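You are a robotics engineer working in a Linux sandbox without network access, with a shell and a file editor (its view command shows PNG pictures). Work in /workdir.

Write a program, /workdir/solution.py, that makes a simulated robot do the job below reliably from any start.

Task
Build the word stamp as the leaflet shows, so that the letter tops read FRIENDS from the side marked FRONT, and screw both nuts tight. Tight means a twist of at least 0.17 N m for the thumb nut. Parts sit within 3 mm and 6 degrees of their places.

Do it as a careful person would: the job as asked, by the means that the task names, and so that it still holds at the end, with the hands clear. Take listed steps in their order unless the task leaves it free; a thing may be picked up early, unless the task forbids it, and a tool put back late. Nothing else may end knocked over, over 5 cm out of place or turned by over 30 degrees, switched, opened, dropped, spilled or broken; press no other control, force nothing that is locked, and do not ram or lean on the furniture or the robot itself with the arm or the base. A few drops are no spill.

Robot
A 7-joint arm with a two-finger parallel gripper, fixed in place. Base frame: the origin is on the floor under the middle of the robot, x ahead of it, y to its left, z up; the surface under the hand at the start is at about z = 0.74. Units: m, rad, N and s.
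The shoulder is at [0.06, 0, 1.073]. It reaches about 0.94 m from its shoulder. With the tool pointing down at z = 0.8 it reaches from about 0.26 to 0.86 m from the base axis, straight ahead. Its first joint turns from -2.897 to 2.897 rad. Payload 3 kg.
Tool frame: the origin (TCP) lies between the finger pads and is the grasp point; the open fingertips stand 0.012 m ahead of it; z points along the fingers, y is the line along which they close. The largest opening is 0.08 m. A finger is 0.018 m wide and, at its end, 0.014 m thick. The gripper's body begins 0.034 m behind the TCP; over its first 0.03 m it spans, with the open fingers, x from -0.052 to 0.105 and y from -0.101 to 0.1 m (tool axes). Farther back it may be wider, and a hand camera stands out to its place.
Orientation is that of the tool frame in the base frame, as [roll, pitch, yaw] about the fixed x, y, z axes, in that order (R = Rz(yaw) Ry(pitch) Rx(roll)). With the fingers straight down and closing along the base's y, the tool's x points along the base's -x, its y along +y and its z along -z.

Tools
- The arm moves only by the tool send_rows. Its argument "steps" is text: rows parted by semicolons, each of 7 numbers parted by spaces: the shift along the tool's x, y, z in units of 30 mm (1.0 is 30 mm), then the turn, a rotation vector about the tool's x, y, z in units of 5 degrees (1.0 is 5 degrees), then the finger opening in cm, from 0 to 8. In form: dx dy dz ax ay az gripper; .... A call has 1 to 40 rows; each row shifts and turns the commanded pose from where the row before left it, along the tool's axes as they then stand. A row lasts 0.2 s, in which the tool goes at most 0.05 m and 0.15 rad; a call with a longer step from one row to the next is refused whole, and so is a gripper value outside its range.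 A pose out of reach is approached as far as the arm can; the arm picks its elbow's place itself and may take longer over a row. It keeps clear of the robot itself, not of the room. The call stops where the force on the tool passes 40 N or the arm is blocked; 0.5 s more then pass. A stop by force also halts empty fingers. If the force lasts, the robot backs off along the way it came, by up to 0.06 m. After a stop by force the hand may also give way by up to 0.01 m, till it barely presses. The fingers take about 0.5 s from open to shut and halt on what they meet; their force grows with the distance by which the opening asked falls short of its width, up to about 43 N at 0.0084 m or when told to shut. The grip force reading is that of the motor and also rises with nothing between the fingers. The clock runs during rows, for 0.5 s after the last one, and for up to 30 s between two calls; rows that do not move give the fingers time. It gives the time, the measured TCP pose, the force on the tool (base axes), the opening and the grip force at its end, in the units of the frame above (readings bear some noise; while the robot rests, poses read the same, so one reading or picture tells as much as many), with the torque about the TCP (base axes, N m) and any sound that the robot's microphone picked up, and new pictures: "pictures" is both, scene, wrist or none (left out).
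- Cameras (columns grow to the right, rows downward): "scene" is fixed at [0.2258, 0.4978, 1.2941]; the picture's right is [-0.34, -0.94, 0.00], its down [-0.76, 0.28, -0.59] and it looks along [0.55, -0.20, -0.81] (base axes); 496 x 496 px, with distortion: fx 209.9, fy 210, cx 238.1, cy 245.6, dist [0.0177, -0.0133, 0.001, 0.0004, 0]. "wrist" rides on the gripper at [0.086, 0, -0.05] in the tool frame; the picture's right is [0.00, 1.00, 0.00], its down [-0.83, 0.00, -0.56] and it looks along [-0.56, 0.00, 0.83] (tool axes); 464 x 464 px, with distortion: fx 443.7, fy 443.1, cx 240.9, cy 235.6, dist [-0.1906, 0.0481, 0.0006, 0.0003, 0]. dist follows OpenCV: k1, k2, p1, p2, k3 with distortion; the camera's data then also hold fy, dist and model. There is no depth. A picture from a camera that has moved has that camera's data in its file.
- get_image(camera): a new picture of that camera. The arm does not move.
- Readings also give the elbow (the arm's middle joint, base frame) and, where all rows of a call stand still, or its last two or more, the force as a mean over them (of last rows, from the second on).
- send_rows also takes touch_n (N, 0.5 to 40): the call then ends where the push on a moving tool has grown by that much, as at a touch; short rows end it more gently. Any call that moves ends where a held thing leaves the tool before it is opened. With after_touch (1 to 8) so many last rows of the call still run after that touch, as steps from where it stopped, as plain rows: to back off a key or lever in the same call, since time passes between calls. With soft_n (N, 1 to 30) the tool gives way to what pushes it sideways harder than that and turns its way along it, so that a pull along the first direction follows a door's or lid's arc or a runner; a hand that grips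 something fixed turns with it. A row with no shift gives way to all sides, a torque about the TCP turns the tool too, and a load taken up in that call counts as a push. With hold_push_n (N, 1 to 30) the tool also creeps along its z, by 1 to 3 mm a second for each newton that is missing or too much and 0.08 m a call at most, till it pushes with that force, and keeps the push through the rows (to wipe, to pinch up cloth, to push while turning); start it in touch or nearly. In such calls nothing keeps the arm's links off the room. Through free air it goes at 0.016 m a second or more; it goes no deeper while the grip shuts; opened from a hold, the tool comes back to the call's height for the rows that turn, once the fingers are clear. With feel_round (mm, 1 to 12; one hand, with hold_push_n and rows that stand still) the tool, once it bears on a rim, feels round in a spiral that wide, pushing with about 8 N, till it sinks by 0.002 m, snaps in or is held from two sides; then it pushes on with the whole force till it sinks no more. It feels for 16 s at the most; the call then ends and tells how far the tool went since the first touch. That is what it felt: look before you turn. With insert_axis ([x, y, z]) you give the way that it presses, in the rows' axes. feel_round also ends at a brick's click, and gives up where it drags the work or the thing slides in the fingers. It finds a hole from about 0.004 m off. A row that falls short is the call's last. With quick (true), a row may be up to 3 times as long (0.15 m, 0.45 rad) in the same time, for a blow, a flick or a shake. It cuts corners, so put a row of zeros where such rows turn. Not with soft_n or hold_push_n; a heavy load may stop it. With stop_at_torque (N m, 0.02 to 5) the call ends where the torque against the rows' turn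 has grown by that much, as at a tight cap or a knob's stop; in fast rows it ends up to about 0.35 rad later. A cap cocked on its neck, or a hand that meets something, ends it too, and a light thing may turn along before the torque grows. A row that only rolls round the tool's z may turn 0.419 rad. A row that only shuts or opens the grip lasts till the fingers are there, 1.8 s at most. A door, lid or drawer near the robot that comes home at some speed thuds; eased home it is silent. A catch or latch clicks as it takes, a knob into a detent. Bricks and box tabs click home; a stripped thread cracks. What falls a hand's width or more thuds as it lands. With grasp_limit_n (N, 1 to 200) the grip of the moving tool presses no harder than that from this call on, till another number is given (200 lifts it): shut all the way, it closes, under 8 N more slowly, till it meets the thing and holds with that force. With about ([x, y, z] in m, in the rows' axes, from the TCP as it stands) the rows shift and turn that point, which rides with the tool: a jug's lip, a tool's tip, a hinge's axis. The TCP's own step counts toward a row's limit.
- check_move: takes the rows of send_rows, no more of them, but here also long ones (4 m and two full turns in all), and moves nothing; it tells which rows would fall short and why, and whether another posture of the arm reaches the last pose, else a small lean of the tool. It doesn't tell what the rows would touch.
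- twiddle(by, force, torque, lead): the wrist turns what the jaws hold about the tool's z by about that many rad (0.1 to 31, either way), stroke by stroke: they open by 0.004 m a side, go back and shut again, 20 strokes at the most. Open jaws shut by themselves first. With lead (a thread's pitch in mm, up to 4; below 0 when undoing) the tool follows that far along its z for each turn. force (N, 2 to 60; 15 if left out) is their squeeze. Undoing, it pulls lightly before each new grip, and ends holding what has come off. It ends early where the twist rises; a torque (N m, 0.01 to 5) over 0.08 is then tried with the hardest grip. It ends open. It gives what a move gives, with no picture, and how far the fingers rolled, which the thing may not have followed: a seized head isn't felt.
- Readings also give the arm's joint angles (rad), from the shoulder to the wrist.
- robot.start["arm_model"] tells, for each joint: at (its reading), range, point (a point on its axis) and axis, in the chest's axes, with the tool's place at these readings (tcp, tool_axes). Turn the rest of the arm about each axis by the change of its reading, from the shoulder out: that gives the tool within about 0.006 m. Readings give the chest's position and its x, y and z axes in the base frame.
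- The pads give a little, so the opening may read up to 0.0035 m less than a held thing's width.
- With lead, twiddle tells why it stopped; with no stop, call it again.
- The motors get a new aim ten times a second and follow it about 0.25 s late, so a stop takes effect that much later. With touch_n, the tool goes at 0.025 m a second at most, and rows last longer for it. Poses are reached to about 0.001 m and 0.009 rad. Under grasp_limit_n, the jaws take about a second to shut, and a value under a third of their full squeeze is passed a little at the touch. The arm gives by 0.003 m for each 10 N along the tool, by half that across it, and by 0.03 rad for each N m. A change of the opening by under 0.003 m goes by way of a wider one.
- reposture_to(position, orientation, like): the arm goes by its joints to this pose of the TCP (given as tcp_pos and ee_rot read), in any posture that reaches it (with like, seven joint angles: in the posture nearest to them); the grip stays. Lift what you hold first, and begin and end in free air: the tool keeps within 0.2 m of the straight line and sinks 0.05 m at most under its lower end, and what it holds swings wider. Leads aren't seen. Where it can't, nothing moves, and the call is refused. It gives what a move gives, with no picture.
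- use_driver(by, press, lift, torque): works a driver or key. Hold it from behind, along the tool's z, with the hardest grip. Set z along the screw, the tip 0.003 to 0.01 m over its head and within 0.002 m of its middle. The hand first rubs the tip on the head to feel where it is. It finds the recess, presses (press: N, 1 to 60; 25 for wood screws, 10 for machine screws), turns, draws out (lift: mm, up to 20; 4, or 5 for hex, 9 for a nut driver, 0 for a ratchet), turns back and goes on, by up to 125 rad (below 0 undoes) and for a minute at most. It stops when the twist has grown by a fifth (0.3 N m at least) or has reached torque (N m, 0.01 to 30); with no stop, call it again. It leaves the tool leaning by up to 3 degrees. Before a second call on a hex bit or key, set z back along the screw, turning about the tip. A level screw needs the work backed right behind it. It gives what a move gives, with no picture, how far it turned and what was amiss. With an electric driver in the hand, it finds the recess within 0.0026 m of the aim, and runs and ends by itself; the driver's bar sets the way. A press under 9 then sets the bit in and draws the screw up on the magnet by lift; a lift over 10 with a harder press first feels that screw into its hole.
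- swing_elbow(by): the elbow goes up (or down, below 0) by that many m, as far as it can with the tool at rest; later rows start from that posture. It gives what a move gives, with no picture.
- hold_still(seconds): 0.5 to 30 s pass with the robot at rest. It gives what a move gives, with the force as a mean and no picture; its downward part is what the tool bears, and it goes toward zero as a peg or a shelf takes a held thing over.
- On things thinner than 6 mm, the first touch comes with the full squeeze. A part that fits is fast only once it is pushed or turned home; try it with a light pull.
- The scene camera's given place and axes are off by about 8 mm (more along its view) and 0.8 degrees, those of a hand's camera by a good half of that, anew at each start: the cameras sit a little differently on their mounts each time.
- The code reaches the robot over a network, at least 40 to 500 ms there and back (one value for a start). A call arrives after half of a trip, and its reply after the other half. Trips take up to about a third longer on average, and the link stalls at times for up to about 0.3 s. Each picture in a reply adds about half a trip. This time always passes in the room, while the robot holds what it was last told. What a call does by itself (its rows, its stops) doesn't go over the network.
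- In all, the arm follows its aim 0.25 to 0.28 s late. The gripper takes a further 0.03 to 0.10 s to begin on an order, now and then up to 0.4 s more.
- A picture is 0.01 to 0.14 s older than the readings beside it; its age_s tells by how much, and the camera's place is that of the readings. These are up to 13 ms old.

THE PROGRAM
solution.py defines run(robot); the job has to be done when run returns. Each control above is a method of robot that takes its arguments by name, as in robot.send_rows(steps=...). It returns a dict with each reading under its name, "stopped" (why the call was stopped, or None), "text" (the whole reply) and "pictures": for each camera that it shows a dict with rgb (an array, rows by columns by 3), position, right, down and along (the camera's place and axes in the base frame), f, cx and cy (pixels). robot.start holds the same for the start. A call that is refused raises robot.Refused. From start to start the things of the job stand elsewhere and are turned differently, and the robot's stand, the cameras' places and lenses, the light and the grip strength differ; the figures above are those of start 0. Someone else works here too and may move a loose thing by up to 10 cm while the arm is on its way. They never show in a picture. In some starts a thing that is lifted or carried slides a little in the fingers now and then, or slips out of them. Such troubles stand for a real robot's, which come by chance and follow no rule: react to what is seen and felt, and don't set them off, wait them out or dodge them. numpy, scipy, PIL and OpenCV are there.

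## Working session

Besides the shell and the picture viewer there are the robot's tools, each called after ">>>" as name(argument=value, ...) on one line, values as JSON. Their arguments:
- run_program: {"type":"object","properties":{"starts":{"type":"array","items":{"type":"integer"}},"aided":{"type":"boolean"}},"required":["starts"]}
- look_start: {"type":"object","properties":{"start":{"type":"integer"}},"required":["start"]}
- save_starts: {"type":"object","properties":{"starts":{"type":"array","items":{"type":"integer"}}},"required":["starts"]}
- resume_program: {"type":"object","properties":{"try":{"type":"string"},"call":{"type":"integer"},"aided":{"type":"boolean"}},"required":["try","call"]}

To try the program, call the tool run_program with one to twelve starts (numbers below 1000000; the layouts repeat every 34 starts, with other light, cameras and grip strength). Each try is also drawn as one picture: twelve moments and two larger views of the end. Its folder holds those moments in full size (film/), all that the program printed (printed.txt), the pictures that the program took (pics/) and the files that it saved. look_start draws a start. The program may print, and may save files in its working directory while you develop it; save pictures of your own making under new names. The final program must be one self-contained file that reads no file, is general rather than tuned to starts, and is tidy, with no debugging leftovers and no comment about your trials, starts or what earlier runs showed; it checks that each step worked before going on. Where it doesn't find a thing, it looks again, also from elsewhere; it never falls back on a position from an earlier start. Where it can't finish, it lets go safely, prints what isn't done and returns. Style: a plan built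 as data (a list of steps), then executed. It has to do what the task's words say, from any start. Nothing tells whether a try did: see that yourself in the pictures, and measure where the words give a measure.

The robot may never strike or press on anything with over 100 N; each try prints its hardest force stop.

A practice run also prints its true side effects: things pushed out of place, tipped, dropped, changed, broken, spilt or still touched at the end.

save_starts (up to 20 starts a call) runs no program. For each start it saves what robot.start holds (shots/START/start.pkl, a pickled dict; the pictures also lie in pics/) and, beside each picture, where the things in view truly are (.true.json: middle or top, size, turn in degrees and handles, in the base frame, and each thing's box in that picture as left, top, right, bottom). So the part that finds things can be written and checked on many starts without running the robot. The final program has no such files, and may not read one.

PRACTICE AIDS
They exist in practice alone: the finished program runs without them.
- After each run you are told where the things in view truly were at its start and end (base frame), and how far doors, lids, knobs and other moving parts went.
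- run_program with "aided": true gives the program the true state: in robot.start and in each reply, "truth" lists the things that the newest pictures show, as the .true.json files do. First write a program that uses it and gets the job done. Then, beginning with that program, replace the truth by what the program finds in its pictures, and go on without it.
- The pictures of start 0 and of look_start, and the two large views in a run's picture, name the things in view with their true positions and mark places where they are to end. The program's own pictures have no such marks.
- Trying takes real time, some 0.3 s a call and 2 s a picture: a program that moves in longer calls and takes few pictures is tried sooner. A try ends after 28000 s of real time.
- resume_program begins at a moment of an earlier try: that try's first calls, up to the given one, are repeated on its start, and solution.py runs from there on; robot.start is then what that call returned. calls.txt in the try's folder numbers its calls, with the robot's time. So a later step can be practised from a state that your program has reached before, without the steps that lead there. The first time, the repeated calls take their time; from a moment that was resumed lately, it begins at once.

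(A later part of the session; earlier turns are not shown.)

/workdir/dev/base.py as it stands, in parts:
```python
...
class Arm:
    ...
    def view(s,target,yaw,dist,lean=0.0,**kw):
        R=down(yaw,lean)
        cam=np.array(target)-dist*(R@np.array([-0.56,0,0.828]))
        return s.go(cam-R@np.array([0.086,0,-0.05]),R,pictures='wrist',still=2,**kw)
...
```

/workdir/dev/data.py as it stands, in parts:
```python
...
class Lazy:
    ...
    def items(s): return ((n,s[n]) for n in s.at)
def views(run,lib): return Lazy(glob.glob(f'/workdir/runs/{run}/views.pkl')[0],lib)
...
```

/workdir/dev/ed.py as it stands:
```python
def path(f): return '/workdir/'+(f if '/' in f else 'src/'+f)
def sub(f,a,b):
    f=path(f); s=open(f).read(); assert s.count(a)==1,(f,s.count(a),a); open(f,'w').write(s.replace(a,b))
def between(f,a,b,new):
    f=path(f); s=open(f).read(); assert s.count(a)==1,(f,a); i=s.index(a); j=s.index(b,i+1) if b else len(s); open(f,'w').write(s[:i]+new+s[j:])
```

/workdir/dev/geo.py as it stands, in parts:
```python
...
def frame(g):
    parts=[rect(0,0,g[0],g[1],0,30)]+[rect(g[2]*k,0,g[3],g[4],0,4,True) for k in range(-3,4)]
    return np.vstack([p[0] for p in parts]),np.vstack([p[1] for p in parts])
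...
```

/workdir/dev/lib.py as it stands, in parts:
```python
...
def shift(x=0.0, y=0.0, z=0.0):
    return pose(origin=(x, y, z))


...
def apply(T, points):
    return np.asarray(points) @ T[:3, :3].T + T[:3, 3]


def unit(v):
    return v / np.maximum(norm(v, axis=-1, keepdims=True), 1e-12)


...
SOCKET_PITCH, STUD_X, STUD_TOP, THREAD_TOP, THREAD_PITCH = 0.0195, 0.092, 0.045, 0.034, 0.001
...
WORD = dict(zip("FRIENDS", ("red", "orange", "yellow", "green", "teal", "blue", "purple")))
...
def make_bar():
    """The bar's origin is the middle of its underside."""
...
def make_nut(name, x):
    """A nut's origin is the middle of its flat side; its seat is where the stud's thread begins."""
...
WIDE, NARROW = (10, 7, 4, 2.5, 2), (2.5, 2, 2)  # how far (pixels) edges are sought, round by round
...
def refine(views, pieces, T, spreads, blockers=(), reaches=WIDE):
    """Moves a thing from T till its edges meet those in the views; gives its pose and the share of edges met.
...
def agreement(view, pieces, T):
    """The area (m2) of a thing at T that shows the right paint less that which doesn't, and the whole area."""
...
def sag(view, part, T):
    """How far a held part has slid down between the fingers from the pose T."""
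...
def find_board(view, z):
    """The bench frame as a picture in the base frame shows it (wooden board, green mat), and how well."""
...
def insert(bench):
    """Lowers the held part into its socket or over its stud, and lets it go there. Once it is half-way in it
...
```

View /workdir/dev/a.png

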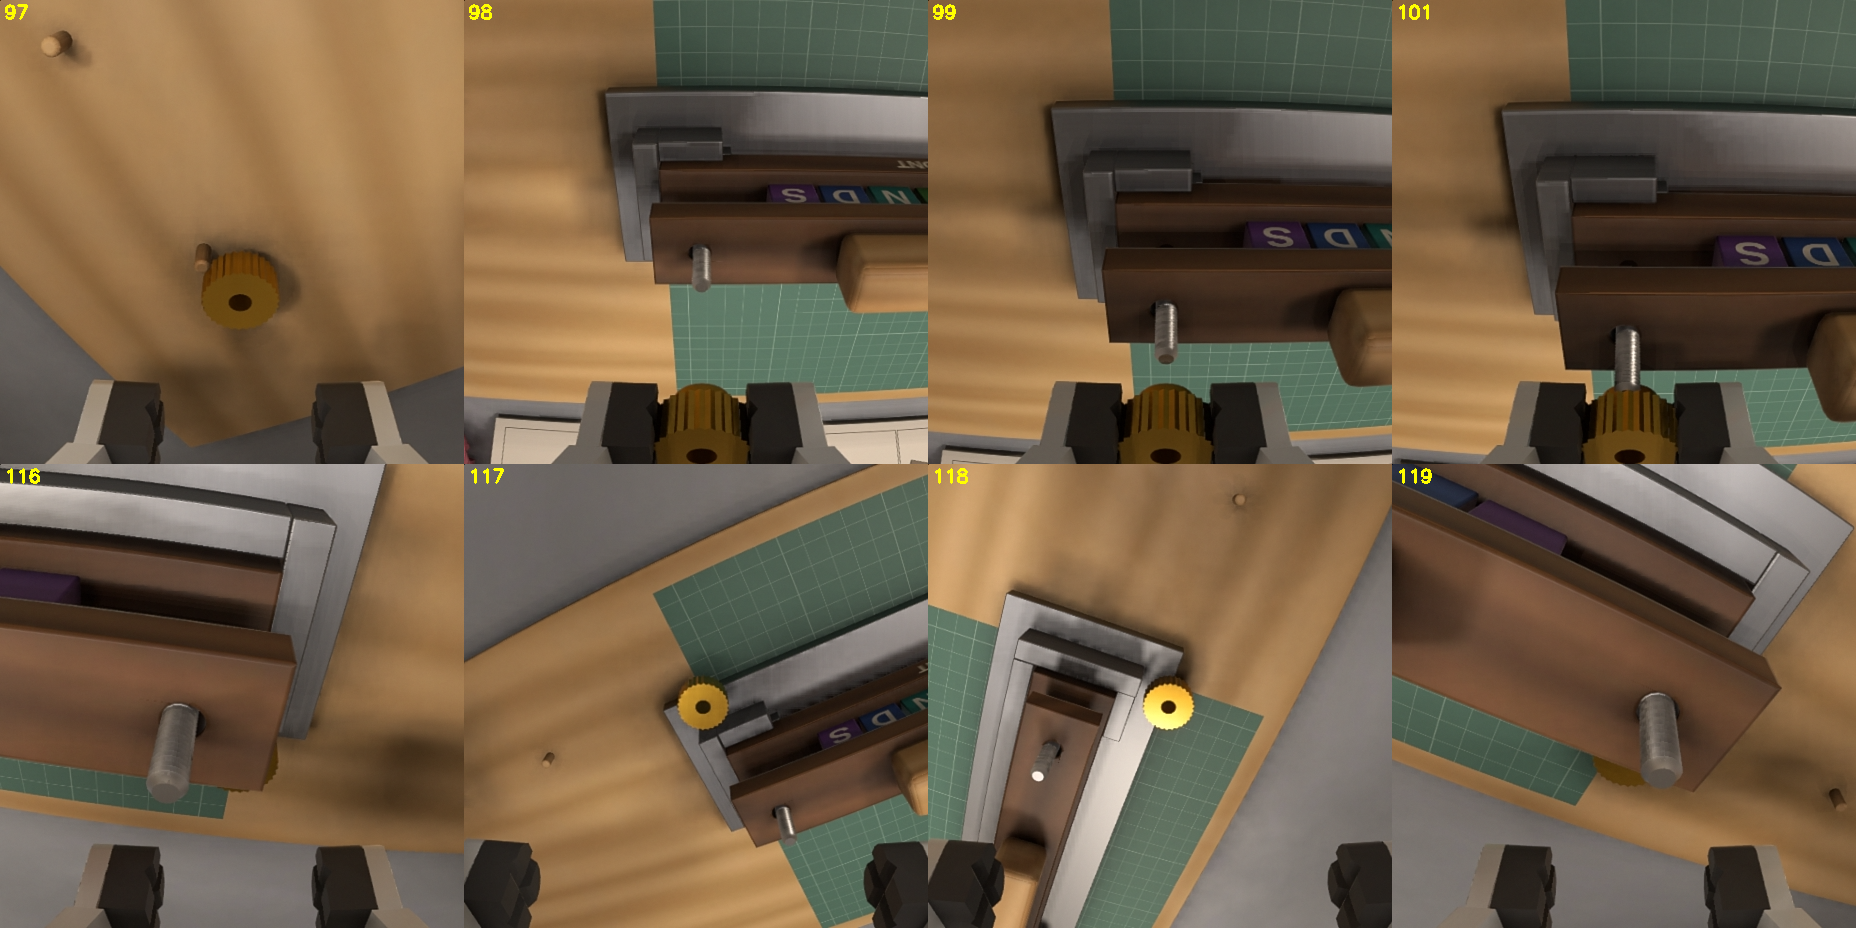

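```bash
cd /workdir/dev; cat > e_tmp.py <<'E'
from ed import *
between('d_find.py','def sag(','def find_board(','''def slippage(view, part, T):
    """How far a held part has slid from the pose T, along the pads: a shift in the tool frame."""
    tool = inv(view.place) @ view.hand

    def trial(start):
        U = shift(*tool[:3, :3] @ start) @ T
        U, share = refine([view], part.pieces, U, [0.001, 0.001, 0.001, 0, 0, 0], reaches=NARROW)
        matching, whole = agreement(view, part.pieces, U)
        slid = (U - T)[:3, 3] @ tool[:3, :3] * [1, 0, 1]
        return share + 0.5 * matching / max(whole, 1e-9) - abs(slid) @ [20, 0, 8], slid

    down = max((trial([0, 0, z]) for z in np.arange(-0.004, 0.0161, 0.001)), key=lambda t: t[0])
    ray = unit(apply(inv(tool), apply(T, part.middle)) + down[1] - apply(inv(tool), view.eye))
    return max([down, *[trial(down[1] + k * ray) for k in np.arange(-0.008, 0.0081, 0.002)]], key=lambda t: t[0])[1]


''')
E
python3 e_tmp.py; sh mk.sh; cat > t_sag.py <<'E'
import sys,glob; sys.path.insert(0,'/workdir/dev')
import lib,data,numpy as np,time
from lib import *
parts={p.name:p for p in [*map(make_peg,WORD),make_bar(),make_nut('left nut',-STUD_X),make_nut('right nut',STUD_X)]}
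out={}; t0=time.time()
for run in sys.argv[1:]:
    V=data.views(run,lib); k=0
    for n,r in V.recs.items():
        if r['why'] not in('insert','look_at_load'): k=0; continue
        if not r['held'] or not r['truth']: continue
        k+=1
        if k>2: continue
        if k==1: hold=r['hold']
        part=parts[r['held']]; key='handle bar' if part.long else part.pieces[0].paint+' letter peg' if part.letter else 'thumb nut'
        tool=inv(r['place'])@r['hand']; T=tool@inv(hold); c=apply(T,(0,0,-0.0184) if part.letter else (0,0,0.016) if part.long else (0,0,-0.0075))
        ts=[(norm(apply(inv(r['place']),t['centre'])-c),t) for t in r['truth'] if t['name']==key]
        if not ts: continue
        t=min(ts,key=lambda x:x[0])[1]; d=((apply(inv(r['place']),t['centre'])-c)@tool[:3,:3]*1e3)[::2]
        e=slippage(V[n],part,T)[::2]*1e3; out.setdefault(key[-3:],[]).append([*e,*d])
        if abs(e-d).max()>2.8 or abs(d).max()>3.5 or abs(e).max()>2.5: print(run,n,r['held'],'true',d.round(1),'seen',e.round(1),'tilt',t['tilt'])
for k,e in out.items():
    e=np.array(e); print(k,len(e),'x err',np.percentile(e[:,0]-e[:,2],[0,5,50,95,100]).round(1),'z err',np.percentile(e[:,1]-e[:,3],[0,5,50,95,100]).round(1),'x seen',np.percentile(e[:,0],[0,5,50,95,100]).round(1),'x true',np.percentile(e[:,2],[0,5,50,95,100]).round(1))
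print(time.time()-t0)
E
(OMP_NUM_THREADS=1 timeout 450 python3 -u t_sag.py $(cd ../runs; ls -d 017_*) > /tmp/s1.txt 2>&1 &  OMP_NUM_THREADS=1 timeout 450 python3 -u t_sag.py $(cd ../runs; ls -d 018_*) > /tmp/s2.txt 2>&1; wait); cat /tmp/s1.txt /tmp/s2.txt | tail -70
```

```text
017_start152 74 peg E true [-1.  -1.5] seen [ 2.3 -2.4] tilt 0
017_start152 110 peg S true [-0.9 -1.5] seen [ 2.3 -1.8] tilt 0
017_start154 37 peg F true [-0.4  4.4] seen [0.5 4.2] tilt 2
017_start154 38 peg F true [-0.6  4.7] seen [0.7 4.1] tilt 2
017_start154 44 peg R true [-2.1 -1.7] seen [ 1.3 -3. ] tilt 0
017_start154 55 peg E true [-1.1 -0.4] seen [ 2.6 -2. ] tilt 0
017_start154 79 peg N true [-1.2 -0.1] seen [ 1.6 -1.1] tilt 0
017_start154 117 handle bar true [-1.1 -0.7] seen [-1.   2.4] tilt 1
017_start154 122 left nut true [0.2 8.9] seen [1.4 8.1] tilt 0
017_start154 123 left nut true [-0.   8.8] seen [0.7 8.6] tilt 0
017_start168 123 left nut true [-2.  0.] seen [ 1.1 -0.8] tilt 0
017_start175 106 peg S true [-1.6 -0.2] seen [-3.4  1.2] tilt 0
017_start180 65 peg E true [1.1 1.6] seen [-1.2  4. ] tilt 1
017_start180 66 peg E true [0.4 1.5] seen [-1.2  4. ] tilt 1
017_start180 71 peg N true [0.4 0.9] seen [-0.7  2.6] tilt 1
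017_start192 70 peg F true [1.9 2.8] seen [2.9 1.1] tilt 1
017_start192 147 peg S true [ 1.1 -1.2] seen [ 2.6 -2.4] tilt 0
017_start195 61 peg N true [-0.7 -1.7] seen [ 2.  -2.8] tilt 1
017_start195 74 peg S true [-0.3 -1.4] seen [ 2.3 -2.5] tilt 0
017_start195 92 left nut true [-1.6  7. ] seen [0.8 6.5] tilt 1
017_start195 93 left nut true [-2.  7.] seen [1.1 6.2] tilt 1
017_start196 102 left nut true [2.9 1.5] seen [2.8 1. ] tilt 0
017_start196 103 left nut true [3.4 1.1] seen [2.8 1.1] tilt 0
017_start199 65 peg N true [-1.3 -1.3] seen [ 1.6 -1.8] tilt 0
017_start199 70 peg D true [-0.6 -1.2] seen [ 3.6 -3. ] tilt 0
017_start199 71 peg D true [-1.1 -0.7] seen [ 1.8 -1.7] tilt 0
017_start199 76 peg S true [-1.  -0.9] seen [ 2.7 -2.3] tilt 0
017_start199 77 peg S true [-1.2 -0.7] seen [ 2.7 -2.3] tilt 0
017_start201 40 peg F true [1.8 9.2] seen [ 0.6 10.2] tilt 0
017_start201 41 peg F true [1.1 8.5] seen [ 0.1 10.4] tilt 0
017_start201 47 peg R true [ 0.9 -1.5] seen [ 2.5 -2.4] tilt 0
peg 168 x err [-2.3 -1.6  1.1  2.9  4.2] z err [-1.7 -1.4 -0.5  1.4  2.4] x seen [-3.4 -1.1  1.   2.3  3.6] x true [-2.1 -1.2 -0.3  1.1  1.9]
bar 24 x err [-1.9 -1.7 -0.8  0.9  1.2] z err [-0.3 -0.1  0.9  2.5  3.1] x seen [-2.  -1.1 -0.3  0.2  0.6] x true [-1.1 -1.   0.4  1.3  1.5]
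nut 44 x err [-0.6 -0.4  0.6  2.4  3.1] z err [-1.2 -0.9 -0.3  0.6  1.2] x seen [-0.9 -0.4  0.6  1.7  2.8] x true [-2.  -1.9 -0.   0.9  3.4]
280.6707594394684
018_start154 63 peg D true [-0.4 -1.7] seen [ 2.4 -2.4] tilt 0
018_start154 98 right nut true [-5.1 -0.2] seen [-5.5  0.8] tilt 3
018_start154 99 right nut true [-5.2 -0.5] seen [-5.6  0.8] tilt 3
018_start195 71 peg N true [-1. 14.] seen [-0.2 15.3] tilt 0
018_start195 72 peg N true [-0.5 14.4] seen [-0.1 15.2] tilt 0
018_start195 82 peg S true [-0.8 -1.3] seen [ 2.4 -2.3] tilt 0
018_start195 99 left nut true [-1.6 -0.8] seen [ 1.4 -1. ] tilt 0
018_start195 114 right nut true [-1.9  2.8] seen [0.  2.7] tilt 0
018_start195 115 right nut true [-1.8  2.9] seen [0.3 2.5] tilt 1
018_start204 74 peg N true [0.9 5.2] seen [-2.1  6.3] tilt 2
018_start204 75 peg N true [1.  5.4] seen [1.8 3. ] tilt 2
018_start213 64 peg E true [-0.8 -1.2] seen [ 2.3 -2.1] tilt 0
018_start213 79 peg S true [-0.6 -1.4] seen [ 3.3 -2.7] tilt 0
018_start217 104 peg S true [-0.3 -1.9] seen [ 1.6 -2.7] tilt 1
018_start218 76 peg N true [-1.5 -0.9] seen [ 1.7 -1.9] tilt 0
018_start218 88 peg S true [-0.9 -0.3] seen [ 2.3 -1.6] tilt 0
018_start223 54 peg E true [-0.5 -0.2] seen [ 3.  -2.3] tilt 0
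018_start223 69 peg S true [-0.4 -0.8] seen [ 3.1 -2.6] tilt 0
018_start224 74 peg S true [1. 2.] seen [-0.3  2.6] tilt 0
018_start224 75 peg S true [1.2 1.8] seen [-0.5  2.7] tilt 0
018_start225 96 right nut true [-1.7 -1.1] seen [ 2.1 -1.6] tilt 1
peg 168 x err [-3.  -1.4  1.1  2.8  3.9] z err [-2.4 -1.4 -0.2  1.1  1.7] x seen [-2.1 -0.5  1.   2.3  3.3] x true [-1.7 -1.5 -0.3  1.5  1.9]
bar 24 x err [-2.6 -2.4 -0.8  0.6  1. ] z err [-0.4 -0.1  0.5  1.9  2.5] x seen [-1.6 -1.  -0.6  0.4  0.4] x true [-0.8 -0.7  0.1  1.9  2.1]
nut 50 x err [-1.1 -0.7  0.9  2.3  3.9] z err [-1.6 -1.2 -0.2  0.8  1.3] x seen [-5.6 -0.6  0.6  1.8  2.1] x true [-5.2 -1.9 -0.2  1.1  1.4]
288.52773880958557
```

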